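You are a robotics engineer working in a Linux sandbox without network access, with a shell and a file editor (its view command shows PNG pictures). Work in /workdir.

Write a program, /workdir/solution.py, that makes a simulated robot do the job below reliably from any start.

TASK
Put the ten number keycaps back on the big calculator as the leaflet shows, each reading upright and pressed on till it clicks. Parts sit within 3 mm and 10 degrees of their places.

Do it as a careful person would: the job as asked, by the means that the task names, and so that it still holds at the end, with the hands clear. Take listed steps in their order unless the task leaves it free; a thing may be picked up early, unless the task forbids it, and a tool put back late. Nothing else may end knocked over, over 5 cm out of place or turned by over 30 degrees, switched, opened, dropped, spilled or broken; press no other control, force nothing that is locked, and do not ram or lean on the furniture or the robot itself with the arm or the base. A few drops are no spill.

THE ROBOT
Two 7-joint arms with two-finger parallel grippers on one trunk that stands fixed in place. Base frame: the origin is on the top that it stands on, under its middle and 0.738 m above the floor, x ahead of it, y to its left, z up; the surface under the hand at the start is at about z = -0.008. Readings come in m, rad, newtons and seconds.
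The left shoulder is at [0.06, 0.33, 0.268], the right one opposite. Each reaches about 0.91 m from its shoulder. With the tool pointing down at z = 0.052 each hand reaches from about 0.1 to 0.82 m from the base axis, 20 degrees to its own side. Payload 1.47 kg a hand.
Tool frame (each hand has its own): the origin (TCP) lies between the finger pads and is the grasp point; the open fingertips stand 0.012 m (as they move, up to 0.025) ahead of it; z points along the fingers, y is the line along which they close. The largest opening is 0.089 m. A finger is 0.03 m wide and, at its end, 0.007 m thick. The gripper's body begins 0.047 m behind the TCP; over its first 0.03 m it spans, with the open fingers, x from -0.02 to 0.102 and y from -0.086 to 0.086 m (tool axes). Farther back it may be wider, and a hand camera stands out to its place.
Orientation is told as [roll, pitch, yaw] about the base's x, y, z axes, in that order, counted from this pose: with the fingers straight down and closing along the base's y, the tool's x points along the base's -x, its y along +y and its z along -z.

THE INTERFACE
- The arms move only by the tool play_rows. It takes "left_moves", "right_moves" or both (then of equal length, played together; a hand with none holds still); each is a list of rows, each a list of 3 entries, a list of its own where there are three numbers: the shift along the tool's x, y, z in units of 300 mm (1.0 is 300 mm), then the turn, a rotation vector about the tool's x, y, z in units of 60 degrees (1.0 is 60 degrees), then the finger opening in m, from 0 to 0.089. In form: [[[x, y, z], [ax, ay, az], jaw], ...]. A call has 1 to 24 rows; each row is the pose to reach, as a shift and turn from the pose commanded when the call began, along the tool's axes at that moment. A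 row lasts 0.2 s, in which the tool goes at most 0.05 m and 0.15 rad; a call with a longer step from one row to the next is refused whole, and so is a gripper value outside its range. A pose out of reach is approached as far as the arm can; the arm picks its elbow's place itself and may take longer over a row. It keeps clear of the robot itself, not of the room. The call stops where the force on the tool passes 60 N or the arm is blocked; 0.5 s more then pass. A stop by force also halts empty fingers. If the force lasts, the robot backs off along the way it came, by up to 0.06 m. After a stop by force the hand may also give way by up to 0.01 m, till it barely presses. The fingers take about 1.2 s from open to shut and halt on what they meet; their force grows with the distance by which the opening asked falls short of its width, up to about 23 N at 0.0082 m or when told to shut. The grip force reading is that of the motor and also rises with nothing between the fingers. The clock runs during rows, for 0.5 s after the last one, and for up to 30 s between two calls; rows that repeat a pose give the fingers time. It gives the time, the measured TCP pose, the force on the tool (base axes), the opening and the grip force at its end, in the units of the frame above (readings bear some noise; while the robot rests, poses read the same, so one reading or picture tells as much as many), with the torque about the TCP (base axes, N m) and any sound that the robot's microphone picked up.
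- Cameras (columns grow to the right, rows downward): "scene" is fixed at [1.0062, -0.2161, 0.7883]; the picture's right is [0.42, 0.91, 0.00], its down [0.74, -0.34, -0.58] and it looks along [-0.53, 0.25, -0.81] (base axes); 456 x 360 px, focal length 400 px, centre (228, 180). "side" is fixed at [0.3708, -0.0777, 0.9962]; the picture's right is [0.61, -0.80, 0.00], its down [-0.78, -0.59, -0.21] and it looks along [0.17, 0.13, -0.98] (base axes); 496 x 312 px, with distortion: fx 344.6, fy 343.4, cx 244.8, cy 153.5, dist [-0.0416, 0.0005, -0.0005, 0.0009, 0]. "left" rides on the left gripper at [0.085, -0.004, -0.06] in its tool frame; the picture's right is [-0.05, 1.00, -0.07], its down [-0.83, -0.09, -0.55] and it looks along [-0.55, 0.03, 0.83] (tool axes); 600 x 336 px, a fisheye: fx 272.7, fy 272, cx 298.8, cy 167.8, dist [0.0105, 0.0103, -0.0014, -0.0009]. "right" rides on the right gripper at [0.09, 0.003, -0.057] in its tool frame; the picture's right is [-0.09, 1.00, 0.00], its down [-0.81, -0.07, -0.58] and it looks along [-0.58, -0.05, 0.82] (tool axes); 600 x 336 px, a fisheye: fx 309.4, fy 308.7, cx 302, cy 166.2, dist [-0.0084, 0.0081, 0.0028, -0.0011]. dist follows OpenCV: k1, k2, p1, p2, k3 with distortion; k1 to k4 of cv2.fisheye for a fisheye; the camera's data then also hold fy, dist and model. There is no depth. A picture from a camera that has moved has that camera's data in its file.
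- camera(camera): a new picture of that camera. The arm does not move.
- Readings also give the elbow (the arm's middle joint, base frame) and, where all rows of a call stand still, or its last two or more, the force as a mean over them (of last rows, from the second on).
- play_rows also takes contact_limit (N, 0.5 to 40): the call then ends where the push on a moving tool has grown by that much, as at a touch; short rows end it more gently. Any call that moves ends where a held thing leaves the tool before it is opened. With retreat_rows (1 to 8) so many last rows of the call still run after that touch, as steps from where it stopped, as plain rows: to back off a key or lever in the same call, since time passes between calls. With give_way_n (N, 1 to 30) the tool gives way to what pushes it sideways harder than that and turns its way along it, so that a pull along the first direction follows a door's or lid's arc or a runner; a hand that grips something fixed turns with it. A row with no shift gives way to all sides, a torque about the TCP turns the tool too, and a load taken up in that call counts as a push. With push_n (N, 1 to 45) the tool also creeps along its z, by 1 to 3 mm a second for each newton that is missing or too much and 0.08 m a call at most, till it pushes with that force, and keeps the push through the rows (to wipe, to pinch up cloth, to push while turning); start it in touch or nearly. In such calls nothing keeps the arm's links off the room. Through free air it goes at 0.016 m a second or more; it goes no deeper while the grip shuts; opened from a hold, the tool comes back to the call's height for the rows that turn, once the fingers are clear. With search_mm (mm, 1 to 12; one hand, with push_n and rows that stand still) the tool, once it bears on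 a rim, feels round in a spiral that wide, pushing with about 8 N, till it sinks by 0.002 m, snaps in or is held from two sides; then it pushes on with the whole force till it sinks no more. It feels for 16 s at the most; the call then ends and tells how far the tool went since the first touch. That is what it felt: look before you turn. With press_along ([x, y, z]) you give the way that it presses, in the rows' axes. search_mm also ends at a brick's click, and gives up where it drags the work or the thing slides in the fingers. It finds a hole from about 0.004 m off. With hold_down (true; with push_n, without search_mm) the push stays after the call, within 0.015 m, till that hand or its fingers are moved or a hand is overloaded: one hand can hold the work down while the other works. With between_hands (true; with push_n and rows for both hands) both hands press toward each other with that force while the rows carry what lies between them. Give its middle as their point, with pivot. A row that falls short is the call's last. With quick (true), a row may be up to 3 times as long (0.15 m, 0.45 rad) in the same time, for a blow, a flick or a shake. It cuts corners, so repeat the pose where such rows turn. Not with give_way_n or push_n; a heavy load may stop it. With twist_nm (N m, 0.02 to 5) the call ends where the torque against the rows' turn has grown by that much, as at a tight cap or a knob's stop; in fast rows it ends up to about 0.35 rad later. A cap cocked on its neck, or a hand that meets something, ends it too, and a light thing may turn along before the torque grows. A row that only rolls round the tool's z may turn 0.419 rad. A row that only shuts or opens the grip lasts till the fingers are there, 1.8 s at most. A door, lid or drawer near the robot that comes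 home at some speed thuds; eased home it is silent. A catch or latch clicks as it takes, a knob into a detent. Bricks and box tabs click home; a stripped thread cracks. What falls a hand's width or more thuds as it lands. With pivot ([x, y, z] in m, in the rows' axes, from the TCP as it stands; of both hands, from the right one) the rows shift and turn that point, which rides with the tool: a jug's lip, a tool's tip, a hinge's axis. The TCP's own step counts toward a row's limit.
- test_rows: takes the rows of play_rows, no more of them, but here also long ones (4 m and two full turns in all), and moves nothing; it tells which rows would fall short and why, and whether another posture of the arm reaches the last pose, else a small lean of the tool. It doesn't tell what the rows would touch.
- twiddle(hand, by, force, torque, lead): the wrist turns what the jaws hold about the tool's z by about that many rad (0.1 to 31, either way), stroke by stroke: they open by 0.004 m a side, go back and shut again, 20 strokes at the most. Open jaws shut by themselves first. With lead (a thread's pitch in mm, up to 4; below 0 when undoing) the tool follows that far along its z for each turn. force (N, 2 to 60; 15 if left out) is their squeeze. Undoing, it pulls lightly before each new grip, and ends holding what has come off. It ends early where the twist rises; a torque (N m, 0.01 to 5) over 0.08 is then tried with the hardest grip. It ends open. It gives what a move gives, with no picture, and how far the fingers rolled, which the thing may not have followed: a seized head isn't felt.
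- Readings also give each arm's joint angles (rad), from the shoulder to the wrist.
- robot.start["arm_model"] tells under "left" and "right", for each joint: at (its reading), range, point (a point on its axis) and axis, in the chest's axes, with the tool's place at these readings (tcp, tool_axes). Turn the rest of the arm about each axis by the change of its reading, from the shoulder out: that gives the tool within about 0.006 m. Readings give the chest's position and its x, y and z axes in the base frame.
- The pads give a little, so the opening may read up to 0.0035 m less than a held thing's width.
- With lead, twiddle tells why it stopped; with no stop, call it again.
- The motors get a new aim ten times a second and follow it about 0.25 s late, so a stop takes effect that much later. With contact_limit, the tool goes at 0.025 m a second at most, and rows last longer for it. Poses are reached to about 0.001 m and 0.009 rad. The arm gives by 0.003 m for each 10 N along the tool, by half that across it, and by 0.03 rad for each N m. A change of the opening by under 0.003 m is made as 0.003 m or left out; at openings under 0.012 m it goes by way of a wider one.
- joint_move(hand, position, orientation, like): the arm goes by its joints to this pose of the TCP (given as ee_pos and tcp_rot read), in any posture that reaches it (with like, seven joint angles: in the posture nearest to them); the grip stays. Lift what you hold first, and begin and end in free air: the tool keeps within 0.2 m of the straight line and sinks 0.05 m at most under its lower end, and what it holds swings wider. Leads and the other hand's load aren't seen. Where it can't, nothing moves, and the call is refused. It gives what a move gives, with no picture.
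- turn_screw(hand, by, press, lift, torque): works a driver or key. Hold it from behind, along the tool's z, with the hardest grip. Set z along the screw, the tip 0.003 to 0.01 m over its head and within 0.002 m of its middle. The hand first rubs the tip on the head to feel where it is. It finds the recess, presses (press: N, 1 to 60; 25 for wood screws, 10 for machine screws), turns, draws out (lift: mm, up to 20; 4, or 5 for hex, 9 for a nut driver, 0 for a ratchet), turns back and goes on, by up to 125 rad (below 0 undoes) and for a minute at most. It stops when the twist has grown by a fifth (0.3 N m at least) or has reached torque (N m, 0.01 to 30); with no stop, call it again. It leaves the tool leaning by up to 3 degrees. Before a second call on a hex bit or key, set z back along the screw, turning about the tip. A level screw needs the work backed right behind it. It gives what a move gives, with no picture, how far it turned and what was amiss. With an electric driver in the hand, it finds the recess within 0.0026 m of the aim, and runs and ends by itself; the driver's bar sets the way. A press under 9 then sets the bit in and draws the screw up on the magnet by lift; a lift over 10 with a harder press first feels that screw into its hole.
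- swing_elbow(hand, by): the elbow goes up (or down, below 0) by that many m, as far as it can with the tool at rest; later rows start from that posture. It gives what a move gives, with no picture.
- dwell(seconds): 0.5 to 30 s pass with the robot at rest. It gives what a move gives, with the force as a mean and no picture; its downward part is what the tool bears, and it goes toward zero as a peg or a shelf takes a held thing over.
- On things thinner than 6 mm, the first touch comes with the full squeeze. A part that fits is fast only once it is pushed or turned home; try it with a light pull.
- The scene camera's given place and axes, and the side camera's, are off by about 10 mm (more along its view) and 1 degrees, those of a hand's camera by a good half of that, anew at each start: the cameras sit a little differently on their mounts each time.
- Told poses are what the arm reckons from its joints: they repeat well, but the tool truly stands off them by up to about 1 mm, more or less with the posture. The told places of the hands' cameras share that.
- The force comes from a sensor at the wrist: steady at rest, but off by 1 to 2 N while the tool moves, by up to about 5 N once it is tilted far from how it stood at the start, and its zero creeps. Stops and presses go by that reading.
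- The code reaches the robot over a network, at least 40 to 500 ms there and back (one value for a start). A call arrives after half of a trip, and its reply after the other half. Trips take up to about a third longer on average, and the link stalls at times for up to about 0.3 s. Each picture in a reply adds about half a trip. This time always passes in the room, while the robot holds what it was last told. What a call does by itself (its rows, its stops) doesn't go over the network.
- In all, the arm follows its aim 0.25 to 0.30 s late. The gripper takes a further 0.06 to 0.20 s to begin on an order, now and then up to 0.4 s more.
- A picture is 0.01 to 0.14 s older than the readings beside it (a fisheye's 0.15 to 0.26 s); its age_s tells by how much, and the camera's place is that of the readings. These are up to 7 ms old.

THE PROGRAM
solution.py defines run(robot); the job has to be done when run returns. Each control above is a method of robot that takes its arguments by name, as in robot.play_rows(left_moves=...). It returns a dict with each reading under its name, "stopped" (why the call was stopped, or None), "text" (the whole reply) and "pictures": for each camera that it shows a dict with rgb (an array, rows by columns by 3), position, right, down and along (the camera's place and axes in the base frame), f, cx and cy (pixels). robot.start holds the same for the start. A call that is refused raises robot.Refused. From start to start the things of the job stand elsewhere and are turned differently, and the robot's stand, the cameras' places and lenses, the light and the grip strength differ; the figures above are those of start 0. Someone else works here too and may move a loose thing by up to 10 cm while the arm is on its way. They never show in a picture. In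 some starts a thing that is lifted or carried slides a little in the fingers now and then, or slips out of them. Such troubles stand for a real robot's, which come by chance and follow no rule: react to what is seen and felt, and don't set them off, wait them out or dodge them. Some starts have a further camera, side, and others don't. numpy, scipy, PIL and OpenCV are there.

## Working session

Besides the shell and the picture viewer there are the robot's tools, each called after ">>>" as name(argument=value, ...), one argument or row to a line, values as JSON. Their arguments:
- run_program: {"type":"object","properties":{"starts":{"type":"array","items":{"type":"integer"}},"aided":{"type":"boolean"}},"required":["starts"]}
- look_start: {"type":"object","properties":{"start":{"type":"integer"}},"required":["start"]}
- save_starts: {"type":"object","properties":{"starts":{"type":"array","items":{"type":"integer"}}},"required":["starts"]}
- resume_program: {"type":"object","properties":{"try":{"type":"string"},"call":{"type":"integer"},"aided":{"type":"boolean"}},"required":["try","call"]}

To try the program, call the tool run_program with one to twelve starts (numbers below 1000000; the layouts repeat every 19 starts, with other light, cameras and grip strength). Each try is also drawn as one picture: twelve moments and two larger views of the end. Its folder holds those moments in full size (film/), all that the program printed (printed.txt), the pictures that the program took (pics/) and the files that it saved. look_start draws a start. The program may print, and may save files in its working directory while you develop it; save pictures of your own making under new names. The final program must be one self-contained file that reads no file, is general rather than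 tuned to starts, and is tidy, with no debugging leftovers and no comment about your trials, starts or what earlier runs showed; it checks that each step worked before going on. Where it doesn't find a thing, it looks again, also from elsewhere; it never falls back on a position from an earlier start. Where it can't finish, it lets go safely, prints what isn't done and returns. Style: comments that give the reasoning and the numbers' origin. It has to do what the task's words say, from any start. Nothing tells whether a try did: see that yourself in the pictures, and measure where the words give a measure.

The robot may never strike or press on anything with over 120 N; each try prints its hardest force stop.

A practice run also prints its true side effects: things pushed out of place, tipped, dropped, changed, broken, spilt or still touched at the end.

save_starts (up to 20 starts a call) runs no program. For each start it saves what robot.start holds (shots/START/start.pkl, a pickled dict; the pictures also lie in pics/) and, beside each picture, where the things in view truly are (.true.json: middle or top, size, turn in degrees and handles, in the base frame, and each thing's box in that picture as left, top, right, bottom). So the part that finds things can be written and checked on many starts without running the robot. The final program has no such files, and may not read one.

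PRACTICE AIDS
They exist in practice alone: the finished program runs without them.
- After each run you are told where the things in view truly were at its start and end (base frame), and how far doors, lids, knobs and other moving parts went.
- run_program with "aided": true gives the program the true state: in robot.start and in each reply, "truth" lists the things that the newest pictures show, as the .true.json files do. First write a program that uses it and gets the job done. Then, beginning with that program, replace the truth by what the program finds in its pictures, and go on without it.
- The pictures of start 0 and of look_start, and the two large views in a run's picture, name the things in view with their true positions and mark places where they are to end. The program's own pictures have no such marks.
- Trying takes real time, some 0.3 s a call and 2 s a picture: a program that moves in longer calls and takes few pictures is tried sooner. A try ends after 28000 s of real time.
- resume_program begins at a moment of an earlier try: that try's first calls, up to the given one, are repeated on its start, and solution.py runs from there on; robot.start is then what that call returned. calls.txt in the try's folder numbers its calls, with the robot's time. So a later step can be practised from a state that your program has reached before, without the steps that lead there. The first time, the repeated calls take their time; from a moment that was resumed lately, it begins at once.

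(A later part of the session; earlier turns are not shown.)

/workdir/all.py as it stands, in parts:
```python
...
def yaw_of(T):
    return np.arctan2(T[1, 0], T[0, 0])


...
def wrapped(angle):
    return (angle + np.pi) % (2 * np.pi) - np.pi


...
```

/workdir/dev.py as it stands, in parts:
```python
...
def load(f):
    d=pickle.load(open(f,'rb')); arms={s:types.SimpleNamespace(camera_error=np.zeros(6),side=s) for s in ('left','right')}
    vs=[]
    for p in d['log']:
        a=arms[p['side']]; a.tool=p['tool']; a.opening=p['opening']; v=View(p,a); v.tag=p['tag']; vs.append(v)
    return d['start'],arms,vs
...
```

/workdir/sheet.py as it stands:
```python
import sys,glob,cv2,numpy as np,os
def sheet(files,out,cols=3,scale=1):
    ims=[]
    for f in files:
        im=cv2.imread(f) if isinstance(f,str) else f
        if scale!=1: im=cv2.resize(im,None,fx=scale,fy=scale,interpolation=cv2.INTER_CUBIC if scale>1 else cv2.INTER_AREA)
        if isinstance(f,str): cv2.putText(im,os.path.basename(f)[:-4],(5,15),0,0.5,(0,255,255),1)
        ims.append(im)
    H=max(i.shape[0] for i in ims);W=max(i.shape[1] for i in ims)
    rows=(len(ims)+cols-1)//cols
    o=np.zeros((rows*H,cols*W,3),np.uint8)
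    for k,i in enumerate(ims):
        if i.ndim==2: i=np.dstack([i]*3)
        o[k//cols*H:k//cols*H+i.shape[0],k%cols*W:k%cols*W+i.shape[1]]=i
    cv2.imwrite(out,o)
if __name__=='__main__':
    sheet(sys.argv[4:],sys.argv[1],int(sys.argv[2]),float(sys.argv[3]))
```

```bash
cd /workdir && cat src/c_edges.py src/d_keypad.py src/e_caps.py
```

```text
# ---------------------------------------------------------------- fitting shapes to pictures

def block(low, high):
    return grid(*zip(low, high))


def edges_of(corners, spacing, shade=1):
    """Marks along a convex body's edges.  Each holds its point, the edge's direction, the
    normals of its two faces, and the shade: 1 if the body is paler than its ground, else -1."""
    hull, marks = ConvexHull(corners), []
    for face, others in enumerate(hull.neighbors):
        for k, other in enumerate(others):
            first, second = hull.equations[[face, other], :3]
            if face < other and first @ second < 0.999:
                a, b = corners[np.delete(hull.simplices[face], k)]
                n = max(1, round(np.linalg.norm(b - a) / spacing))
                marks += [[a + (b - a) * (i + 0.7) / (n + 0.4), unit(b - a), first, second,
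                           [shade] * 3] for i in range(n)]
    return np.array(marks)


def seen_edges(view, marks, poses):
    """For each pose and mark: its pixel, the outward normal there, whether it shows, and the
    shade to expect inside (0 at a crease, where either face may be the paler one)."""
    poses = np.asarray(poses)
    points, along, first, second, shade = marks.transpose(1, 0, 2)
    toward_eye = placed(np.linalg.inv(poses), view.camera[None, :3, 3]) - points
    front = [(toward_eye * normal).sum(-1) > 0 for normal in (first, second)]
    on_outline = front[0] != front[1]
    crease = front[0] & front[1] & ((first * second).sum(-1) < 0.7)
    pixels, ahead, outside = (view.project(placed(poses, points + 0.001 * offset))
                              for offset in (0, along, first + second))
    normals = unit((ahead - pixels)[..., ::-1] * [1, -1])
    normals *= np.where(((outside - pixels) * normals).sum(-1, keepdims=True) < 0, -1, 1)
    shows = (on_outline | crease) & (read(view.valid, pixels, cv2.BORDER_CONSTANT) > 0.99)
    return pixels, normals, shows, on_outline * shade[:, 0]


def edge_strength(view, pixels, normals, shade, width=0.8):
    """Colour contrast across an edge.  It counts little if the wrong side is the paler one."""
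    change = read(view.tones, pixels - width * normals) - read(view.tones, pixels + width * normals)
    return np.linalg.norm(change, axis=-1) * np.where(shade * change[..., 3] < 0, 0.25, 1)


def edge_support(views, marks, poses, width=1.0):
    """For each pose, roughly the share of its visible edges that the pictures bear out."""
    total = count = 0
    for view in views:
        pixels, normals, shows, shade = seen_edges(view, marks, poses)
        strength = edge_strength(view, pixels, normals, shade, width)
        sideways = edge_strength(view, pixels, normals[..., ::-1] * [1, -1], 0, width)
        strength = np.maximum(0, strength - sideways)
        weight = shows * np.where(shade == 0, 0.5, 1)
        total += (weight * strength / (strength + 1.5)).sum(1)
        count += weight.sum(1)
    return total / (count + 1e-9)


def narrow(views, marks, poses, spread, stages, boxes=()):
    """Random search for the best supported poses outside the boxes.  In each stage (tries,
    size, keep), every pose takes the best of so many steps of size * spread; the best go on."""
    def rate(poses):
        inside = clearance(placed(poses, 0.8 * marks[::2, 0]), boxes, 0.0)
        return edge_support(views, marks, poses, 0.6 + size / 2) + 50 * inside

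    for tries, size, keep in stages:
        step = RANDOM.normal(0, size * spread, (len(poses) * tries, 6))
        step[::tries] = 0
        moves = np.tile(np.eye(4), (len(step), 1, 1))
        moves[:, :3, 3] = step[:, :3]
        moves[:, :3, :3] = Rotation.from_rotvec(step[:, 3:]).as_matrix()
        poses = np.repeat(poses, tries, 0) @ moves
        support = in_batches(rate, poses)
        best = support.reshape(-1, tries).argmax(1) + np.arange(0, len(poses), tries)
        poses = poses[best[np.argsort(-support[best])[:keep]]]
    return poses


def find_edges(view, marks, T, reach, hidden_by=()):
    """Search `reach` pixels to both sides of each mark.  Returns the marks' points, and the
    pixel, normal and weight of the edge found for each."""
    pixels, normals, shows, shade = (a[0] for a in seen_edges(view, marks, [T]))
    points = apply(T, marks[:, 0])
    rays = unit(view.camera[:3, 3] - points)[:, None] * np.arange(0.004, 0.07, 0.004)[:, None]
    shows &= clearance(points[:, None] + rays, hidden_by, 0.002) > 0.001
    offsets = steps(reach, 0.25)
    strength = edge_strength(view, pixels[:, None] + offsets[:, None] * normals[:, None],
                             normals[:, None], shade[:, None])
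    strength = ndimage.gaussian_filter1d(strength, 2, axis=1, mode="nearest")
    is_peak = strength == ndimage.maximum_filter1d(strength, 3, axis=1, mode="constant", cval=99)
    best = (is_peak * strength * np.exp(-(offsets / reach) ** 2)).argmax(1)
    height = (is_peak * strength)[np.arange(len(best)), best]
    found = marks[:, 0], pixels + offsets[best, None] * normals, normals, height / (height + 1.5)
    return [a[shows] for a in found]


def fit_edges(views, marks, place, x, spread, reaches, hidden_by=()):
    """Adjust the numbers x, known to about `spread`, until the marks at pose place(x) lie on
    the pictures' edges.  Returns x and the share of marks that end within a pixel of one."""
    first, spread = np.array(x, float), np.array(spread)

    def offsets(x):
        T = place(x)
        return np.concatenate([((view.project(apply(T, points)) - pixels) * normals).sum(1)
                               for view, (points, pixels, normals, _) in zip(views, found)])

    def misses(x):
        # The logarithm keeps edges of other things from pulling on the fit.
        off = offsets(x) / tolerance
        return np.r_[weights * np.sign(off) * np.sqrt(np.log1p(off * off)), (x - first) / spread]

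    for reach in reaches:
        found = [find_edges(view, marks, place(x), reach, hidden_by) for view in views]
        weights, tolerance = np.concatenate([f[3] for f in found]), reach / 4
        x = least_squares(misses, x, x_scale=spread, max_nfev=8).x
    on_edge = (np.abs(offsets(x)) < 1) & (weights > 0.25)
    return x, on_edge.sum() / max(len(on_edge), 12)


# ---------------------------------------------------------------- the calculator

def key_centre(column, row):
    return np.r_[KEY_PITCH * [column, row], 0]


def scaled(T, scale):
    return T @ np.diag([scale, scale, scale, 1])


def keypad_features(colours, step):
    """Brightness and redness of a view from above, without anything broader than a key."""
    red, green, blue = np.moveaxis(np.sqrt(colours), -1, 0)
    features = np.dstack([(red + green + blue) / 3, 1.5 * np.maximum(0, red - green)])
    return features - cv2.GaussianBlur(features, (0, 0), 0.014 / step)


def match_keypad(view, guess, reach, angles, step, scales=(1.0,), filled=()):
    """Best match of a drawing of the keypad near a guessed pose: (score, pose with scale)."""
    xs, ys = np.arange(-BODY_X, BODY_X, step), np.arange(BODY_FRONT, DISPLAY_FRONT, step)
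    cream, black, grey, red = (200, 190, 170), (35, 35, 35), (110, 110, 110), (230, 110, 100)
    keys = dict.fromkeys(FIXED_KEYS, grey) | dict.fromkeys([(-2, 1), (-2, 0)], red)
    keys |= dict.fromkeys([(0, -2), (1, -2)] + [PLACES[digit] for digit in filled], cream)
    patches = [((PLATE_LOW + PLATE_HIGH) / 2, (PLATE_HIGH - PLATE_LOW) / 2, black)]
    patches += [(key_centre(*key), [STEM_HALF] * 2, cream) for key in PLACES.values()]
    patches += [(key_centre(*key), CAP_HALF, colour) for key, colour in keys.items()]
    drawing = np.full((len(ys), len(xs), 3), cream, np.float32)
    for middle, half, colour in patches:
        x, y = (np.clip((half[k] - np.abs(a - middle[k])) / step + 0.5, 0, 1)
                for k, a in enumerate((xs, ys)))
        drawing += np.outer(y, x)[..., None] * (colour - drawing)
    drawing = keypad_features(drawing, step)
    n = int(reach / step)
    xs, ys = (a[0] + np.arange(-n, len(a) + n) * step for a in (xs, ys))
    matches = []
    for angle, scale in itertools.product(angles, scales):
        T = scaled(guess @ level(0, 0, 0, angle), scale)
        colours, shows = view.sample(plane(T, xs, ys, (PLATE_TOP + STEM_TOP) / 2))
        features = keypad_features(colours, step) * shows[..., None]
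        # A floor under the picture's energy keeps blank parts from matching by chance.
        energy = cv2.matchTemplate(features ** 2 + 0.1, np.ones_like(drawing), cv2.TM_CCORR)
        score, at = peak(cv2.matchTemplate(features, drawing, cv2.TM_CCORR) / np.sqrt(energy))
        matches.append((score / np.linalg.norm(drawing), T @ level(*at * step, 0, 0)))
    return max(matches, key=lambda match: match[0])


def keypad_marks(filled=()):
    """Edges of the black plate, the bare stems and the fitted caps."""
    stem = block([-STEM_HALF, -STEM_HALF, PLATE_TOP], [STEM_HALF, STEM_HALF, STEM_TOP])
    stem, cap = edges_of(stem, 0.0026), edges_of(CAP_CORNERS + UP * (KEY_TOP - CAP_HALF[2]), 0.007)
    marks = [edges_of(block(PLATE_LOW, PLATE_HIGH), 0.005, -1)]
    for digit, key in PLACES.items():
        part = cap if digit in filled else stem
        # Its foot fades into the plate's shade, so only its top is used.
        top = part[part[:, 0, 2] > part[:, 0, 2].max() - 1e-6]
        top[:, 0] += key_centre(*key)
        marks.append(top)
    return np.vstack(marks)


def calibrate(arm, views, guess, height_spread):
    """Find how the arm's camera really sits, from views of the keypad from several sides.
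    Returns the keypad's pose as this arm reckons it, its scale, and how well all fits."""
    def place(x):
        arm.camera_error = x[5:]
        return scaled(guess @ level(*x[:4]), 1 + x[4])

    def misses(x):
        points = apply(place(x), corners)
        return np.r_[np.ravel([view.project(points) for view in views] - matched) / 3, x / spread]

    # The camera's told place is off by about 5 mm and 0.01 rad.
    x = np.zeros(11)
    spread = np.array([0.02, 0.02, height_spread, 0.1, 0.04] + [0.005] * 3 + [0.01] * 3)
    corners = block(PLATE_LOW, PLATE_HIGH)
    matches = [match_keypad(view, guess, 0.02, steps(0.09, 0.03), 0.003, 1 + steps(0.12, 0.03))[1]
               for view in views]
    matched = np.array([view.project(apply(T, corners)) for view, T in zip(views, matches)])
    x = least_squares(misses, x, x_scale=spread, loss="soft_l1").x
    x, share = fit_edges(views, keypad_marks(), place, x, spread, (7, 5, 4, 3, 2, 2))
    place(x)
    return guess @ level(*x[:4]), 1 + x[4], share


# ---------------------------------------------------------------- the caps

# A cap's axes: the origin in its middle, z through its top, y toward the head of its digit.
CAP_CORNERS = np.vstack([block(-CAP_HALF, [*CAP_HALF[:2], SKIRT - CAP_HALF[2]]),
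                         grid([-0.00935, 0.00935], [-0.0065, 0.0093], [CAP_HALF[2]])])
CAP_MARKS, FEW_CAP_MARKS = edges_of(CAP_CORNERS, 0.003), edges_of(CAP_CORNERS, 0.007)

# The digits' strokes on the top, traced from close views, in tenths of a mm.
STROKES = ("0,64 17,55 25,33 25,7 17,-16 0,-24 -16,-16 -24,7 -24,33 -16,55 0,64",
           "-15,57 4,63 4,-22 | -20,-22 24,-22",
           "-25,53 -10,64 8,63 20,50 19,30 0,3 -24,-22 25,-22",
           "-22,55 -5,65 12,62 21,47 15,30 -8,22 16,15 25,-3 16,-20 -4,-25 -26,-13",
           "14,-23 14,64 -27,4 28,4",
           "21,63 -15,63 -19,26 3,30 19,22 25,3 16,-18 -4,-25 -26,-14",
           "22,57 5,65 -13,57 -24,30 -23,2 -14,-18 3,-25 19,-16 25,4 18,23 0,27 -21,15"
           " | -27,-45 27,-45",
           "-25,63 24,63 7,35 -1,10 -4,-23",
           "-8,21 -24,5 -22,-15 0,-25 22,-17 25,2 12,18 -13,29 -21,47 -12,62 12,63 21,46 12,24",
           "-21,-17 -5,-25 13,-16 24,10 23,38 14,58 -3,65 -19,56 -25,36 -18,17 0,13 21,25"
           " | -27,-45 27,-45")
FACE_STEP, FACE_HALF = 0.0004, 0.0064
TOP_FACE = pose(position=(0, 0.0013, CAP_HALF[2]))
UNDERSIDE = pose(turn("x", np.pi), (0, 0, -CAP_HALF[2]))


def digit_drawing(strokes):
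    size = len(steps(FACE_HALF, FACE_STEP))
    canvas = np.full((4 * size, 4 * size), 255, np.uint8)
    for stroke in strokes.split("|"):
        points = np.array([point.split(",") for point in stroke.split()], float)
        cv2.polylines(canvas, [np.int32(points - 1e4 * TOP_FACE[:2, 3] + 2 * size)], False, 0, 11)
    return cv2.resize(cv2.GaussianBlur(np.float32(canvas), (0, 0), 4), (size, size))


def socket_drawing():
    inside = np.abs(steps(FACE_HALF, FACE_STEP)) < STEM_HALF
    return cv2.GaussianBlur(np.float32(~np.outer(inside, inside)), (0, 0), 1.5)


DIGITS, SOCKET = [digit_drawing(strokes) for strokes in STROKES], socket_drawing()


def match_face(view, face, drawings, reach, shaded=False):
    """For each drawing, its best match on a face's plane: (score, shift along the face)."""
    xs = steps(FACE_HALF + reach, FACE_STEP)
    grey = view.sample(plane(face, xs, xs))[0].mean(2)
    if shaded:
        # Closing wipes out the strokes and leaves the uneven light, which is divided out.
        grey = (grey + 8) / (cv2.morphologyEx(grey, cv2.MORPH_CLOSE, disc(9)) + 8)
    peaks = [peak(cv2.matchTemplate(grey, drawing, cv2.TM_CCOEFF_NORMED)) for drawing in drawings]
    return [(score, at * FACE_STEP) for score, at in peaks]


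def read_face(views, face, drawings):
    """Each drawing's mean score over the views that show the face, and how well they show it."""
    total, weights = np.zeros(len(drawings)), 0
    for view in views:
        facing = unit(view.camera[:3, 3] - face[:3, 3]) @ unit(face[:3, 2])
        if facing > 0.25 and view.sample(plane(face, [-0.004, 0.004], [-0.005, 0.005]))[1].all():
            total += facing * np.array([m[0] for m in match_face(view, face, drawings, 0.0008)])
            weights += facing
    return total / max(weights, 1e-9), min(1, weights)


class Cap:
    """A cap at a pose, judged against some views."""

    def __init__(self, T, scale, views):
        self.pose, self.scale, self.views = T, scale, views
        self.last_view = views[-1].number
        self.scores, top_seen = read_face(views, scaled(T, scale) @ TOP_FACE, DIGITS)
        socket, bottom_seen = read_face(views, scaled(T, scale) @ UNDERSIDE, [SOCKET])
        # The right digit scores about 0.95, a similar one up to 0.85, any other face 0.8.
        self.digit = int(self.scores.argmax()) if self.scores.max() > 0.83 else None
        self.support = edge_support(views, CAP_MARKS, [scaled(T, scale)])[0]
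        self.merit = self.support + 0.5 * (top_seen * (self.scores.max() - 0.55)
                                           + bottom_seen * (socket[0] - 0.5))

    @property
    def centre(self):
        return self.pose[:3, 3]

    @property
    def is_upright(self):
        return self.pose[2, 2] > np.cos(0.12)

    def refined(self, spread, reaches=(4, 3, 2)):
        """Fitted to the views' edges; `spread` says how far it may shift and turn."""
        step, _ = fit_edges(self.views, CAP_MARKS,
                            lambda x: scaled(nudged(self.pose, x), self.scale),
                            np.zeros(6), spread, reaches)
        return Cap(nudged(self.pose, step), self.scale, self.views)


SLIDING = (0.002, 0.002, 1e-5, 1e-4, 1e-4, 0.1)
SHIFTING = (0.001, 0.001, 0.001, 1e-4, 1e-4, 1e-4)
SINKING = (0.0001, 0.0001, 0.003, 0.05, 0.05, 0.05)
FREE = (0.003, 0.003, 0.003, 0.2, 0.2, 0.2)


def find_face_up(view, guess, scale, reach, digits=range(10)):
    """The cap whose digit matches best in the plane of the guessed cap's top."""
    matches = []
    for angle in np.arange(0, 2 * np.pi, 0.14):
        T = scaled(guess @ level(0, 0, 0, angle), scale)
        matches += [(score, scaled(T @ level(*at, 0, 0), 1 / scale)) for score, at
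                    in match_face(view, T @ TOP_FACE, [DIGITS[d] for d in digits], reach)]
    T = max(matches, key=lambda match: match[0])[1]
    # 0 and 8 look the same after half a turn about their middle, 2 mm behind the cap's.
    caps = [Cap(P, scale, [view]).refined(SLIDING) for P in (T, T @ level(0, 0.004, 0, np.pi))]
    return max(caps, key=lambda cap: cap.scores.max() + 0.4 * cap.support)


def find_held(view, grasp, digit, scale):
    """The grasp that the view's own hand really has on a cap, or None if that cap isn't seen
    upright in it.  The pads square it up, but it may have slid along them."""
    view = copy.copy(view)
    view.valid = np.ones_like(view.valid)           # the fingers' mask would cover its edges

    def place(x):
        return scaled(view.tool @ pose(position=[*x, 0]) @ np.linalg.inv(grasp), scale)

    _, at = match_face(view, place([0, 0]) @ TOP_FACE, [DIGITS[digit]], 0.007, shaded=True)[0]
    x, _ = fit_edges([view], CAP_MARKS, place, [at @ grasp[:2, 0], 0], [0.0003, 0.0002], (3, 2))
    scores = [m[0] for m in match_face(view, place(x) @ TOP_FACE, DIGITS, 0.0016, shaded=True)]
    if np.argmax(scores) != digit or scores[digit] < 0.6:
        return None
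    return grasp @ pose(position=[*-x, 0])


def find_any_pose(views, centre, scale, boxes):
    """The pose of a cap that lies anyhow near a point, and not inside the boxes."""
    turns = Rotation.from_quat(RANDOM.normal(size=(1500, 4))).as_matrix()
    spread = np.array([0.001] * 3 + [0.06] * 3)
    poses = narrow(views, FEW_CAP_MARKS, [scaled(pose(R, centre), scale) for R in turns], spread,
                   [(12, 4, 300), (25, 3, 100), (40, 2, 40), (50, 1.3, 12), (80, 0.8, 4)], boxes)
    # The cap is nearly a cube, so any of its faces may have been taken for the top.
    cube = [pose(R) for R in Rotation.create_group("O").as_matrix()]
    poses = narrow(views, FEW_CAP_MARKS, (poses[:, None] @ cube).reshape(-1, 4, 4), spread,
                   [(40, 1.5, 50), (40, 1, 30), (50, 0.6, 20)], boxes)
    caps = [Cap(T, scale, views).refined(FREE) for T in scaled(poses, 1 / scale)]
    return max(caps, key=lambda cap: cap.merit)
```

```bash
cd /workdir && cat src/f_desk.py src/z_log.py; cat ed.py build.sh tr.sh t16.py dev.py; ls runs
```

```text
# ---------------------------------------------------------------- the desk

BOARD = pose(turn("x", LEAFLET_SLOPE))      # from the middle of the leaflet's foot
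BOARD_CORNERS = apply(BOARD, block([-LEAFLET_WIDTH / 2, 0, -0.0005],
                                   [LEAFLET_WIDTH / 2, LEAFLET_HEIGHT, 0]))


def find_leaflet(views, keypad):
    """The pose of the leaflet's stand somewhere behind the calculator, or None."""
    marks = edges_of(BOARD_CORNERS, 0.04)
    poses = [keypad @ level(x, y, 0, yaw) for x, y, yaw
             in grid(steps(0.3, 0.02), np.arange(0.08, 0.35, 0.02), steps(0.6, 0.12))]
    poses = narrow(views, marks, poses, np.array([0.002, 0.002, 0, 0, 0, 0.01]),
                   [(1, 10, 500), (15, 5, 50), (40, 3, 10), (60, 1.5, 1)])
    # One edge alone could be a panel's on the page: both sides and the foot must be seen.
    x, _, z = marks[:, 0].T
    sides = (x < x.min() + 1e-4, x > x.max() - 1e-4, z < 1e-3)
    support = [[edge_support([view], marks[side], poses, 4) for view in views] for side in sides]
    return poses[0] if np.max(support, 1).min() > 0.35 else None


class Desk:
    """What is known of the things on the table."""

    def __init__(self, arms):
        self.feet = [level(*arm.shoulder[:2], 0, 0) for arm in arms]
        self.table, self.scale = -0.005, 1.0        # until they are measured
        self.keypad = self.leaflet = None
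        self.in_doubt = False                       # something is not where it was mapped
        self.trays, self.caps, self.filled = [], [], []

    def seat(self, digit):
        """The pose of a cap that is clicked home."""
        centre = key_centre(*PLACES[digit]) + UP * (KEY_TOP - CAP_HALF[2])
        return self.keypad @ pose(position=self.scale * centre)

    def keypad_box(self, low, high, key=(0, 0)):
        low, high = (self.scale * (key_centre(*key) + corner) for corner in (low, high))
        return box(self.keypad, low, high)

    def case_box(self, height=PLATE_TOP, margin=0.0):
        x = BODY_X + margin
        return self.keypad_box([-x, BODY_FRONT - margin, 0], [x, BODY_BACK + margin, height])

    def cap_boxes(self, without=None):
        half = CAP_HALF * self.scale
        return [box(cap.pose, -half, half) for cap in self.caps if cap is not without]

    def key_boxes(self, keys=None):
        keys = FIXED_KEYS + [PLACES[digit] for digit in self.filled] if keys is None else keys
        x, y, _ = CAP_HALF
        return [self.keypad_box([-x, -y, PLATE_TOP], [x, y, KEY_TOP], key) for key in keys]

    def display_boxes(self):
        """The display's sloping face, and the case under its rear half."""
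        run, rise = BODY_BACK - DISPLAY_FRONT, DISPLAY_HIGH - DISPLAY_LOW
        face = self.keypad @ pose(turn("x", np.arctan2(rise, run)),
                                  self.scale * np.array([0, DISPLAY_FRONT, DISPLAY_LOW]))
        x, y = self.scale * BODY_X, self.scale * np.hypot(run, rise)
        return [box(face, [-x, 0, -0.008], [x, y, 0.001]),
                self.keypad_box([-BODY_X, DISPLAY_FRONT + run / 2, 0],
                                [BODY_X, BODY_BACK, DISPLAY_LOW + rise / 2])]

    def robot_boxes(self):
        """The arms' columns with flange, plate and plugs, and the mast's foot and bracket."""
        mast = level(*POLE, 0, 0)
        boxes = [box(mast, [-0.055, -0.055, -0.01], [0.055, 0.055, 0.08], is_round=True),
                 box(mast, [-0.09, -0.035, 0.075], [0.09, 0.035, 0.13])]
        for foot in self.feet:
            boxes += [box(foot, [-0.05, -0.05, 0], [0.05, 0.05, 0.15], is_round=True),
                      box(foot, [-0.066, -0.066, 0], [0.066, 0.066, 0.015], is_round=True),
                      box(foot, [-0.074, -0.074, -0.02], [0.074, 0.074, 0.001]),
                      box(foot, [-0.095, -0.04, 0], [0, 0.04, 0.06])]
        return boxes

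    def tall_boxes(self):
        """What may hide the table from a camera.  The shoulders stand out over the columns."""
        shoulders = [box(foot, [-0.09, -0.09, 0.16], [0.09, 0.09, 0.34]) for foot in self.feet]
        return self.robot_boxes() + shoulders + self.leaflet_boxes() + self.display_boxes()

    def leaflet_boxes(self):
        """The page, and in steps the stand behind it, which is 0.2 m deep."""
        x, board = LEAFLET_WIDTH / 2 + 0.01, self.leaflet @ BOARD
        stand = [box(self.leaflet, [-x, 0.005 + z / np.tan(LEAFLET_SLOPE), 0], [x, 0.2, z])
                 for z in (0.06, 0.13, 0.22)]
        return stand + [box(board, [-x, -0.004, -0.03], [x, LEAFLET_HEIGHT + 0.01, 0.005])]

    def obstacles(self, without=None):
        if self.leaflet is None:
            # Nothing on the desk is taller than the leaflet.
            return [box(pose(), [-2, -2, -1], [2, 2, 0.275])]
        boxes = [box(pose(), [-2, -2, -1], [2, 2, self.table]), self.case_box()]
        boxes += self.robot_boxes() + self.leaflet_boxes() + self.display_boxes() + self.key_boxes()
        stem = [-STEM_HALF, -STEM_HALF, 0], [STEM_HALF, STEM_HALF, STEM_TOP]
        boxes += [self.keypad_box(*stem, key) for key in PLACES.values()]
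        for T, (x, y), floor, rim in self.trays:
            boxes += [box(T, [-x, -y, -0.01], [x, y, floor])]
            for side in (T, T @ level(0, 0, 0, np.pi)):
                boxes += [box(side, [x - RIM_WIDTH, -y, 0], [x, y, rim]),
                          box(side, [-x, y - RIM_WIDTH, 0], [x, y, rim])]
        return boxes + self.cap_boxes(without)

    def floor_at(self, point):
        """Height of what a cap at this point would lie on."""
        x, y, _ = apply(np.linalg.inv(self.keypad), point) / self.scale
        if abs(x) < BODY_X and BODY_FRONT < y < BODY_BACK:
            return self.table + self.scale * np.interp(y, [DISPLAY_FRONT, BODY_BACK],
                                                       [DISPLAY_LOW, DISPLAY_HIGH])
        for T, half, floor, _ in self.trays:
            if (np.abs(apply(np.linalg.inv(T), point)[:2]) < half).all():
                return self.table + floor
        return self.table

    def update_trays(self, views):
        """Trays are the large patches whose colour is not the table's."""
        step, rim = 0.002, 0.012
        xs = steps(0.7, step)
        points = plane(self.keypad, xs, xs, rim)
        votes = np.zeros(points.shape[:2])
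        for view in views:
            hidden = view.hidden_by(self.tall_boxes() + [self.case_box(KEY_TOP, 0.002)])
            pixels = view.project(points)
            shows = read(view.valid * ~hidden, pixels, cv2.BORDER_CONSTANT) > 0.99
            # Steep views count most: in them a rim hides none of the table.
            weight = shows * unit(view.camera[:3, 3] - points)[..., 2] ** 8
            logs = np.log(read(view.rgb, pixels) + 10)
            hue = logs[..., ::2] - logs[..., 1:2]
            green = hue[(weight > 0.1) & (hue.max(-1) < -0.1)]
            if len(green):
                votes += weight * np.sign((hue - np.median(green, 0)).max(-1) - 0.28)
        mask = cv2.morphologyEx(np.uint8(votes > 0.003), cv2.MORPH_CLOSE, disc(3))
        mask = cv2.morphologyEx(np.uint8(ndimage.binary_fill_holes(mask)), cv2.MORPH_OPEN, disc(21))
        for outline in cv2.findContours(mask, cv2.RETR_EXTERNAL, cv2.CHAIN_APPROX_NONE)[0]:
            middle, size, angle = cv2.minAreaRect(outline)
            half = np.array(size) * step / 2
            # A tray that is seen whole is about 0.26 m long and 0.88 times as wide.
            if (0.11 < half.max() < 0.15 and 0.84 < half.min() / half.max() < 0.92
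                    and cv2.contourArea(outline) > 0.8 * np.prod(size)):
                T = self.keypad @ level(*(xs[0] + np.array(middle) * step), 0, np.radians(angle))
                self.trays = [tray for tray in self.trays
                              if np.linalg.norm((tray[0] - T)[:2, 3]) > 0.18]
                self.trays.append((T, half, TRAY_FLOOR * 2 * half.max(), TRAY_RIM * 2 * half.max()))

    def pale_spots(self, view):
        """Cap-sized pale spots beside the calculator that no known cap accounts for, as
        (paleness, point).  Known caps that should show but don't are forgotten."""
        step = 0.0015
        xs = steps(min(0.5, 1.3 * (view.camera[2, 3] - self.table)), step)
        below = level(*view.camera[:2, 3], self.table + 0.013, 0)
        points = plane(below, xs, xs)
        pixels = view.project(points)
        pale = read(view.rgb, pixels).min(2)

        def unhidden(boxes):
            return read(view.valid * ~view.hidden_by(boxes), pixels, cv2.BORDER_CONSTANT) > 0.99

        # The table ends just behind the robot.
        shows = unhidden(self.tall_boxes() + [self.case_box()] + self.key_boxes())
        shows &= points[..., 0] > -0.02
        if not shows.any():
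            return []
        ground = cv2.medianBlur(np.uint8(np.where(shows, pale, np.median(pale[shows]))), 41)

        def standing_out(mask):
            # Closing wipes out the digits, opening rims, gleams and other thin things.
            body = cv2.morphologyEx(cv2.morphologyEx(pale * mask, cv2.MORPH_CLOSE, disc(7)),
                                    cv2.MORPH_OPEN, disc(7)) - ground
            return body, cv2.GaussianBlur(np.float32(body / (ground + 60.0)), (0, 0), 4)

        _, contrast = standing_out(shows)
        for cap in [cap for cap in self.caps if cap.last_view < view.number]:
            near = np.linalg.norm(points - cap.centre, axis=-1) < 0.018
            if near.sum() > 250 and shows[near].all() and contrast[near].max() < 0.15:
                self.caps.remove(cap)
        body, contrast = standing_out(shows & unhidden(self.cap_boxes()))
        spots = []
        for y, x in np.argwhere((contrast == cv2.dilate(contrast, disc(15))) & (contrast > 0.25)):
            ray = view.camera[:3, 3] - points[y, x]
            lift = self.floor_at(points[y, x]) + 0.011 - points[y, x, 2]
            spots.append((body[y, x] * unit(ray)[2], points[y, x] + ray * lift / ray[2]))
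        return spots

    def changed_spots(self, view, old_view, old_keypad):
        """Where the calculator looks different from how it looked from the same place before,
        the clearest first.  A cap on it has too nearly its colour to be found otherwise."""
        xs, ys = steps(BODY_X + 0.01, 0.001), np.arange(BODY_FRONT - 0.01, BODY_BACK, 0.001)
        points, old_points = (plane(scaled(T, self.scale), xs, ys, KEY_TOP)
                              for T in (self.keypad, old_keypad))
        (new, shows), (old, showed) = view.sample(points), old_view.sample(old_points)
        known = view.hidden_by(self.key_boxes([PLACES[d] for d in self.filled]) + self.cap_boxes())
        shows &= showed & (read(np.float32(known), view.project(points)) < 0.01)
        new, old = np.sqrt(new.min(2) + 16), np.sqrt(old.min(2) + 16)
        new *= np.median(old / new)
        # What lies within the old picture's range 2 mm round is no change.
        change = np.maximum(new - cv2.dilate(old, disc(5)), cv2.erode(old, disc(5)) - new)
        share = cv2.GaussianBlur(np.float32(np.clip(change - 0.7, 0, 1) * shows), (0, 0), 6)
        peaks = np.argwhere((share == cv2.dilate(share, disc(31))) & (share > 0.05))
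        return [points[y, x] for y, x in sorted(peaks, key=lambda at: -share[tuple(at)])]




# ======== development logging (not part of the final program)
import pickle, time, functools, traceback
np.set_printoptions(precision=3, suppress=True, linewidth=200)
_DIG = [4, 9, 1, 6, 0, 7, 2, 5, 8, 3]
_L = dict(views=[], lines=[], depth=0, calls=0, job=None, truth=None, events=[])
def _say(*a):
    j = _L['job']
    _L['lines'].append(f"[{_L['calls']:4d} {j.link.readings['time_s']:6.0f}s v{len(_L['views']):3d}] " + '  ' * _L['depth'] + ' '.join(map(str, a)))
def _f(x):
    if isinstance(x, Cap): return f"Cap({x.digit} {x.scores.max():.2f} sup{x.support:.2f} m{x.merit:.2f} at{(x.centre*1000).round(1)} tilt{np.degrees(np.arccos(np.clip(x.pose[2,2],-1,1))):.0f} yaw{np.degrees(yaw_of(x.pose)):.0f})"
    if isinstance(x, Plan): return f"Plan({x.cost:.1f} {x.kind[0]} {[int(k) for k in x.kind[1:]]} stem={x.to_stem} open{x.opening*1000:.0f} in-tool{(np.linalg.inv(x.grasp)[:3,3]*1000).round(1)} goal{(x.goal[:3,3]*1000).round()} lean{np.degrees(np.arcsin(x.goal[2,0])):.0f} q7 {x.q_pick[6]:.1f}>{x.q_goal[6]:.1f})"
    if isinstance(x, Arm): return x.side
    if isinstance(x, View): return 'view'
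    if isinstance(x, np.ndarray) and x.shape == (4, 4): return f"T{(x[:3,3]*1000).round(1)}y{np.degrees(yaw_of(x)):.1f}"
    if isinstance(x, (list, tuple)): return '(' + ','.join(map(_f, x[:4])) + ')'
    if isinstance(x, (float, np.floating)): return f"{x:.4f}"
    if isinstance(x, (np.ndarray,)): return str(x.round(4)) if x.size < 8 else 'arr'
    if isinstance(x, (int, bool, np.bool_, str, type(None))): return str(x)
    return ''
def _wrap(owner, name, args=True, extra=None):
    f = owner[name] if isinstance(owner, dict) else getattr(owner, name)
    @functools.wraps(f)
    def g(*a, **k):
        _L['depth'] += 1; t = time.time()
        try: r = f(*a, **k)
        finally: _L['depth'] -= 1
        _say(name, ' '.join(map(_f, a)) if args else '', '->', _f(r), extra(a, r) if extra else '')
        _L['events'].append((name, r if isinstance(r, (bool, np.bool_)) else r is not None))
        return r
    if isinstance(owner, dict): owner[name] = g
    else: setattr(owner, name, g)
def _state(arm): return f"{_f(arm.tool)} F{arm.force.round(1)} w{arm.opening*1000:.1f}"
def _near_truth(p):
    c = [t for t in _L['truth'] or [] if 'number' in t['name']]
    return min(c, key=lambda t: np.linalg.norm(t['centre'] - p)) if c else None
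def _looked(a, v):
    arm = a[0]
    _L['views'].append(dict(v.lens, rgb=cv2.imencode('.png', v.lens['rgb'])[1], tool=arm.tool, side=arm.side, opening=arm.opening, q=arm.joints, truth=_L['truth'], call=_L['calls'], keypad=_L['job'].desk.keypad, filled=list(_L['job'].desk.filled), caps=[(c.pose, c.digit) for c in _L['job'].desk.caps]))
    t = _near_truth(apply(arm.tool, [0, 0, .025])); s = _state(arm)
    if t and np.linalg.norm(t['centre'] - apply(arm.tool, [0, 0, .025])) < .06: s += f" true in-tool {(apply(np.linalg.inv(arm.tool), t['centre'])*1000).round(1)} tilt{t['tilt']}"
    return s
class _Robot:
    def __init__(s, r): s.r = r; s.start = r.start; s.Refused = r.Refused
    def __getattr__(s, n):
        def g(**k):
            try: r = getattr(s.r, n)(**k)
            except s.r.Refused as e:
                _say('REFUSED', n, e, k.get('hand'), np.round(k.get('position', 0), 3), np.round(k.get('like', 0), 2)); _L['events'].append(('refused', False)); raise
            _L['calls'] += 1
            if n == 'camera': _L['truth'] = r.get('truth')
            if r.get('heard'): _say('HEARD', r['heard'])
            if 'left the' in r['text'] or 'leaves' in r['text'] or 'slip' in r['text']: _say('TEXT', r['text'][-300:].replace('\n', ' '))
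            if r.get('stopped') and 'as much as was asked' not in r['stopped']: _say('STOPPED', r['stopped']); _L['events'].append(('stop:' + r['stopped'][:50], False))
            for q in r:
                if 'out of reach' in q: _say('REACH', q[:12], str(r[q])[:140]); _L['events'].append(('reach', False))
            if n == 'play_rows' and _L.get('press'):
                _say('   ', _state(_L['press']))
            return r
        return g
_run, _init, _press = run, Job.__init__, Arm.push_down
def _i(s, robot): _init(s, robot); _L['job'] = s
def _p(arm, *a):
    _L['press'] = arm
    try: return _press(arm, *a)
    finally: _L['press'] = None
Job.__init__, Arm.push_down = _i, _p
for _n in [n for n in vars(Job) if not n.startswith('_') and n not in ('forget', 'has_clicked', 'track_keypad', 'caps_missing', 'left_to_do') and callable(getattr(Job, n))]: _wrap(Job, _n)
_wrap(Job, 'track_keypad', extra=lambda a, r: _f(a[0].desk.keypad) + ' share %.2f' % _L['share'])
_fe = fit_edges
def fit_edges(*a, **k):
    r = _fe(*a, **k); _L['share'] = r[1]; return r
_wrap(Hands, 'lift', True, lambda a, r: _state(a[1]))
_wrap(Hands, 'carry', False, lambda a, r: _state(a[1]))
_wrap(Hands, 'transfer', False, lambda a, r: a[1].side + ' ' + _f(a[2]) + str(a[1].joints.round(1)))
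_descend = Hands.descend
def _de(s, arm, T):
    r = _descend(s, arm, T)
    if not r: _say('DESCENT FAILED', _f(T), s.desk.in_doubt); _L['events'].append(('descend', False))
    return r
Hands.descend = _de
_wrap(Arm, 'look', extra=_looked)
for _n in ('touch', 'set_jaw'): _wrap(Arm, _n, extra=lambda a, r: _state(a[0]))
for _n in ('find_leaflet', 'calibrate', 'choose_plan', 'find_any_pose', 'find_face_up', 'find_held'): _wrap(globals(), _n, False)
for _n in ('changed_spots',): _wrap(Desk, _n, False)
CHAOS = 0
_carry, _dropped, _rng = Hands.carry, set(), np.random.default_rng()
def _chaos_carry(s, arm, goal, q, grasp):
    ok = _carry(s, arm, goal, q, grasp); n = len(s.desk.filled)
    if CHAOS and ok and n not in _dropped and clearance(goal[None, :3, 3] * [1, 1, 0], [s.desk.case_box()]) < 0.01:
        _dropped.add(n)
        if _rng.random() < CHAOS:
            off = _rng.normal(0, 0.02, 2) * (_rng.random() < 0.7)
            arm.follow([shifted(arm.aim, [0, 0, 0.012 * off.any()]), shifted(arm.aim, [*off, 0.012 * off.any()])], contact_limit=4)
            arm.set_jaw(0.03); arm.shift(UP * 0.02); arm.set_jaw(0); _say('CHAOS drop', off); _L['events'].append(('chaos', False))
            return False
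    return ok
Hands.carry = _chaos_carry
_identify = Job.identify
def _id(s, point, v):
    c = _identify(s, point, v); loose = [t for t in _L['truth'] or [] if 'number' in t['name'] and all(np.linalg.norm(s.desk.seat(d)[:3, 3] - t['centre']) > 0.003 for d in s.desk.filled)]
    if loose:
        t = min(loose, key=lambda t: np.linalg.norm(t['centre'] - point)); bad = c is not None and (np.linalg.norm(c.centre - t['centre']) > 0.0035 or abs(np.degrees(np.arccos(np.clip(c.pose[2, 2], -1, 1))) - t['tilt']) > 10)
        _say('TRUE', np.array(t['centre']) * 1000, 'tilt', t['tilt'], 'yaw', t['yaw'], 'point off', ((point - t['centre']) * 1000).round(), 'WRONG' if bad else '')
        if bad: _L['events'].append(('wrong pose', False))
    return c
Job.identify = _id
def run(robot):
    t = time.time()
    try: _run(_Robot(robot))
    finally:
        j = _L['job']; d = j.desk
        open('trace.txt', 'w').write('\n'.join(_L['lines']) + '\n')
        pickle.dump(dict(start=robot.start, log=_L['views'], err={a.side: a.camera_error for a in j.arms}, desk=dict(vars(d), caps=[])), open('log.pkl', 'wb'))
        print('filled', d.filled, 'real', round(time.time() - t), 'pics', len(_L['views']), 'fails', dict(Counter(n for n, r in _L['events'] if not r and n not in ('touch', 'set_jaw', 'take_stock', 'let_go', 'do', 'sits_on_stem', 'map_desk', 'search_calculator', 'check_keys', 'move_cap', 'locate_leaflet', 'shows_on_stem'))), 'laid', sum(n == 'lay_down' for n, r in _L['events']))
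def sub(f,a,b,n=1):
    import glob; f=glob.glob(f'/workdir/src/{f}_*.py')[0]
    s=open(f).read(); assert s.count(a)>=1,(f,a)
    assert n==0 or s.count(a)==n,(f,a,s.count(a)); open(f,'w').write(s.replace(a,b))
def cut(f,a,b,new):
    import glob; f=glob.glob(f'/workdir/src/{f}_*.py')[0]
    s=open(f).read(); i=s.index(a); j=s.index(b,i) if b else len(s); open(f,'w').write(s[:i]+new+s[j:])
#!/bin/sh
cd /workdir; if [ "$1" = final ]; then cat src/[a-y]_*.py > solution.py; else cat src/[a-z]_*.py > solution.py; fi; python3 -c "import solution" && wc -l solution.py
#!/bin/sh
# compact trace: tr.sh RUN [from] [to] 
awk -v a=${2:-0} -v b=${3:-99999} '{n=substr($0,2,4)+0; if(n>=a&&n<=b)print}' runs/$1/trace.txt | sed -E 's/ +/ /g; s/\[ /[/g; s/ \]/]/g; s/(pick|put_on_stem) .*-> /\1 -> /' | cut -c1-200
from dev import *
def desk_at(run,k):
    d,arms0,vs=load2(run); p=d['log'][k]
    link=Link(types.SimpleNamespace(start=d['start'])); arms=[Arm(link,s) for s in ('left','right')]; D=Desk(arms); vars(D).update(d['desk']); D.keypad=p['keypad']; D.filled=p['filled']; D.caps=[]
    for T,dg in p['caps']:
        c=Cap.__new__(Cap); c.pose,c.digit,c.scale,c.last_view=T,dg,D.scale,1e9; D.caps.append(c)
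    return D,arms,vs
def show(p,c): return p and f"{p.cost:.1f} {p.kind[0]} {[int(k) for k in p.kind[1:]]} {p.to_stem} open{p.opening:.3f} in-tool{np.linalg.inv(p.grasp)[:3,3]} closing{p.grasp[:3,1]} endtilt{np.degrees(np.arccos((p.goal@np.linalg.inv(p.grasp))[2,2])):.0f}"
if __name__=='__main__':
  for run,ks,pt in [('018_start15',(46,49),(.358,-.1135,.028)),('018_start10',(56,59),(.322,-.034,.033)),('018_start11',(71,74),(.296,.096,.032))]:
    D,arms,vs=desk_at(run,ks[1]-1); c=find_any_pose(vs[ks[0]-1:ks[1]],np.array(pt),D.scale,D.key_boxes()+[D.case_box()]); D.caps.append(c)
    print(run,c.centre,c.support,c.merit, 'inside', clearance(apply(c.pose,CAP_EDGES*D.scale),D.obstacles(without=c)))
    for g in (square_grasps,rough_grasps):
        t=time.time(); ps=sorted(plans_to_floor(D,arms,c,*g(c)),key=lambda p:p.cost); print(g.__name__,round(time.time()-t,1))
        for p in ps[:9:3]: print('  ',show(p,c))
import glob,pickle,types,time,sys
exec(compile(''.join(open(f).read() for f in sorted(glob.glob('/workdir/src/[a-y]_*.py'))),'/workdir/all.py','exec'))
open('/workdir/all.py','w').write(''.join(open(f).read() for f in sorted(glob.glob('/workdir/src/[a-y]_*.py'))))
from sheet import sheet
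np.set_printoptions(precision=3,suppress=True,linewidth=170)
DATA=sorted(glob.glob('/workdir/runs/01[34]_*/log.pkl'))
DIG=[4,9,1,6,0,7,2,5,8,3]
def load(f):
    d=pickle.load(open(f,'rb')); arms={s:types.SimpleNamespace(camera_error=np.zeros(6),side=s) for s in ('left','right')}
    vs=[]
    for p in d['log']:
        a=arms[p['side']]; a.tool=p['tool']; a.opening=p['opening']; v=View(p,a); v.tag=p['tag']; vs.append(v)
    return d['start'],arms,vs
def true_keypad(truth):
    c=[t for t in truth if 'big desk' in t['name']][0]; s=(c['size'][0]+c['size'][1])/(.171+.206)
    return level(*c['centre'][:2],c['foot_top_z'][0],np.radians(c['yaw']))@pose(position=(0,-.0248*s,0)),s
def bgr(x): return np.ascontiguousarray(np.clip(x,0,255).astype(np.uint8)[...,::-1])
def overlay(v,marks,T,k=3,crop=None):
    im=cv2.resize(bgr(v.rgb),None,fx=k,fy=k,interpolation=cv2.INTER_CUBIC)
    px,n,sh,sd=(a[0] for a in seen_edges(v,marks,[T]))
    for p,s in zip(px[sh],sd[sh]): cv2.circle(im,tuple(np.int32(((p+.5)*k-.5).round())),1,(0,0,255) if s else (255,0,255),-1)
    if crop: im=cv2.getRectSubPix(im,(crop*k,crop*k),tuple(np.round(px.mean(0)*k).astype(float)))
    return im

class Lazy:
    def __init__(s,d,arms): s.d,s.arms=d,arms
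    def __len__(s): return len(s.d['log'])
    def __getitem__(s,k):
        if isinstance(k,slice): return [s[i] for i in range(*k.indices(len(s)))]
        p=dict(s.d['log'][k]); a=s.arms[p['side']]; a.tool=p['tool']; a.opening=p['opening']; p['rgb']=cv2.imdecode(p['rgb'],1); v=View(p,a); v.p=p; return v
def load2(run):
    d=pickle.load(open(f'/workdir/runs/{run}/log.pkl','rb'))
    arms={s:types.SimpleNamespace(camera_error=d['err'][s],side=s) for s in ('left','right')}
    return d,arms,Lazy(d,arms)
002_start15
003_start2
004_start15
005_start15
006_start15
007_start15
008_start15
009_start15
010_start15
011_start15
012_start15
013_start26
013_start34
014_start12
014_start15
014_start19
014_start5
014_start8
014_start9
015_start1
015_start2
016_start1
017_start0
017_start12
017_start15
017_start7
017_start8
017_start9
018_start10
018_start11
018_start15
018_start3
018_start4
018_start6
019_start24
019_start32
019_start33
019_start35
019_start36
019_start37
019_start38
019_start45
019_start46
019_start47
019_start50
019_start53
020_start24
021_start24
022_start35
023_start35
024_start35
024_start37
024_start39
024_start40
024_start41
024_start42
024_start43
024_start44
024_start48
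024_start49
024_start51
024_start6
025_start48
025_start54
025_start55
025_start56
025_start57
025_start58
026_start54
027_start54
028_start54
029_start54
030_start54
030_start60
030_start62
030_start64
030_start65
030_start66
030_start69
030_start72
030_start74
030_start76
031_start1000
031_start10010
031_start11002
031_start12010
031_start2001
031_start3002
031_start4007
031_start5012
031_start6011
031_start7019
031_start8004
031_start9015
```

```bash
cd /workdir && cat > t35.py <<'EOF'
from dev import *
import re,os
# keypad at first calibration and at the end, for all dev runs
for f in sorted(glob.glob('runs/0[123][0-9]_*/log.pkl')):
    run=f.split('/')[1]
    if int(run[:3])<17 or int(run[:3]) in (20,21,22,23,26,27,28,29): continue
    d=pickle.load(open(f,'rb'))
    ks=[p['keypad'] for p in d['log'] if p.get('keypad') is not None]
    if not ks: continue
    a,b=ks[0],ks[-1]; s=int(run.split('start')[1])
    mv=np.linalg.norm((a-b)[:2,3])
    print(run,'L',s%19,(a[:2,3]*1000).round(),round(np.degrees(yaw_of(a))), ('MOVED',((b-a)[:2,3]*1000).round(),round(np.degrees(wrapped(yaw_of(b)-yaw_of(a))))) if mv>0.02 else '')
EOF
python3 t35.py | sort -k3,3n | awk '{ $1=""; print}' | uniq | head -80
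```

```text
 L 0 [507. 87.] 18
 L 0 [497. 95.] 19
 L 0 [498. 87.] 19 ('MOVED', array([ 25., -75.]), -1)
 L 0 [498. 99.] 18 ('MOVED', array([13., 59.]), 0)
 L 0 [499. 87.] 19
 L 1 [311. 101.] -97 ('MOVED', array([-60., 10.]), -4)
 L 1 [316. 105.] -99
 L 1 [309. 99.] -97
 L 2 [294. 25.] -94
 L 2 [292. 25.] -94 ('MOVED', array([48., 6.]), -1)
 L 3 [310. 12.] -81
 L 3 [310. 13.] -81
 L 3 [308. 22.] -81
 L 4 [271. -77.] -104
 L 4 [272. -75.] -105
 L 5 [258. 160.] -84
 L 5 [251. 161.] -84
 L 5 [261. 156.] -84
 L 5 [262. 165.] -84
 L 6 [311. 88.] -103
 L 6 [315. 96.] -103
 L 6 [311. 88.] -103
 L 6 [309. 89.] -103
 L 7 [324. -33.] -87 ('MOVED', array([-73., 33.]), -7)
 L 7 [325. -36.] -87
 L 7 [323. -34.] -87
 L 7 [312. -34.] -87 ('MOVED', array([-77., 46.]), -1)
 L 8 [320. 60.] -107
 L 8 [325. 70.] -108
 L 8 [314. 67.] -105
 L 8 [311. 58.] -107
 L 9 [273. 93.] -123
 L 9 [266. 92.] -123
 L 9 [269. 85.] -123
 L 9 [275. 87.] -123
 L 10 [294. 4.] -73
 L 10 [310. 2.] -73
 L 11 [284. 85.] -100
 L 11 [288. 88.] -100
 L 12 [277. 95.] -117
 L 12 [275. 100.] -117
 L 12 [272. 95.] -118
 L 12 [275. 91.] -118 ('MOVED', array([-94., 38.]), 0)
 L 13 [294. 4.] -105
 L 13 [282. 5.] -104
 L 14 [248. 71.] -80
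 L 15 [302. -74.] -85
 L 15 [301. -77.] -85
 L 15 [315. -71.] -85
 L 15 [299. -72.] -85
 L 16 [277. 45.] -86
 L 16 [277. 44.] -86 ('MOVED', array([-48., -16.]), 32)
 L 16 [277. 45.] -86
 L 16 [279. 45.] -87
 L 17 [272. 67.] -97
 L 17 [275. 64.] -97
 L 17 [281. 59.] -97
 L 17 [276. 60.] -97
 L 18 [ 285. -101.] -81
 L 18 [281. -97.] -83
```

```bash
cd /workdir && ls runs/031_start1000 runs/031_start1000/film | head -40
```

```text
runs/031_start1000:
calls.txt
film
film.png
log.pkl
pics
printed.txt
solution.py
trace.txt

runs/031_start1000/film:
00_0s.png
01_84s.png
02_179s.png
03_357s.png
04_685s.png
05_938s.png
06_1157s.png
07_1588s.png
08_2165s.png
09_2664s.png
10_3112s.png
11_3507s.png
```

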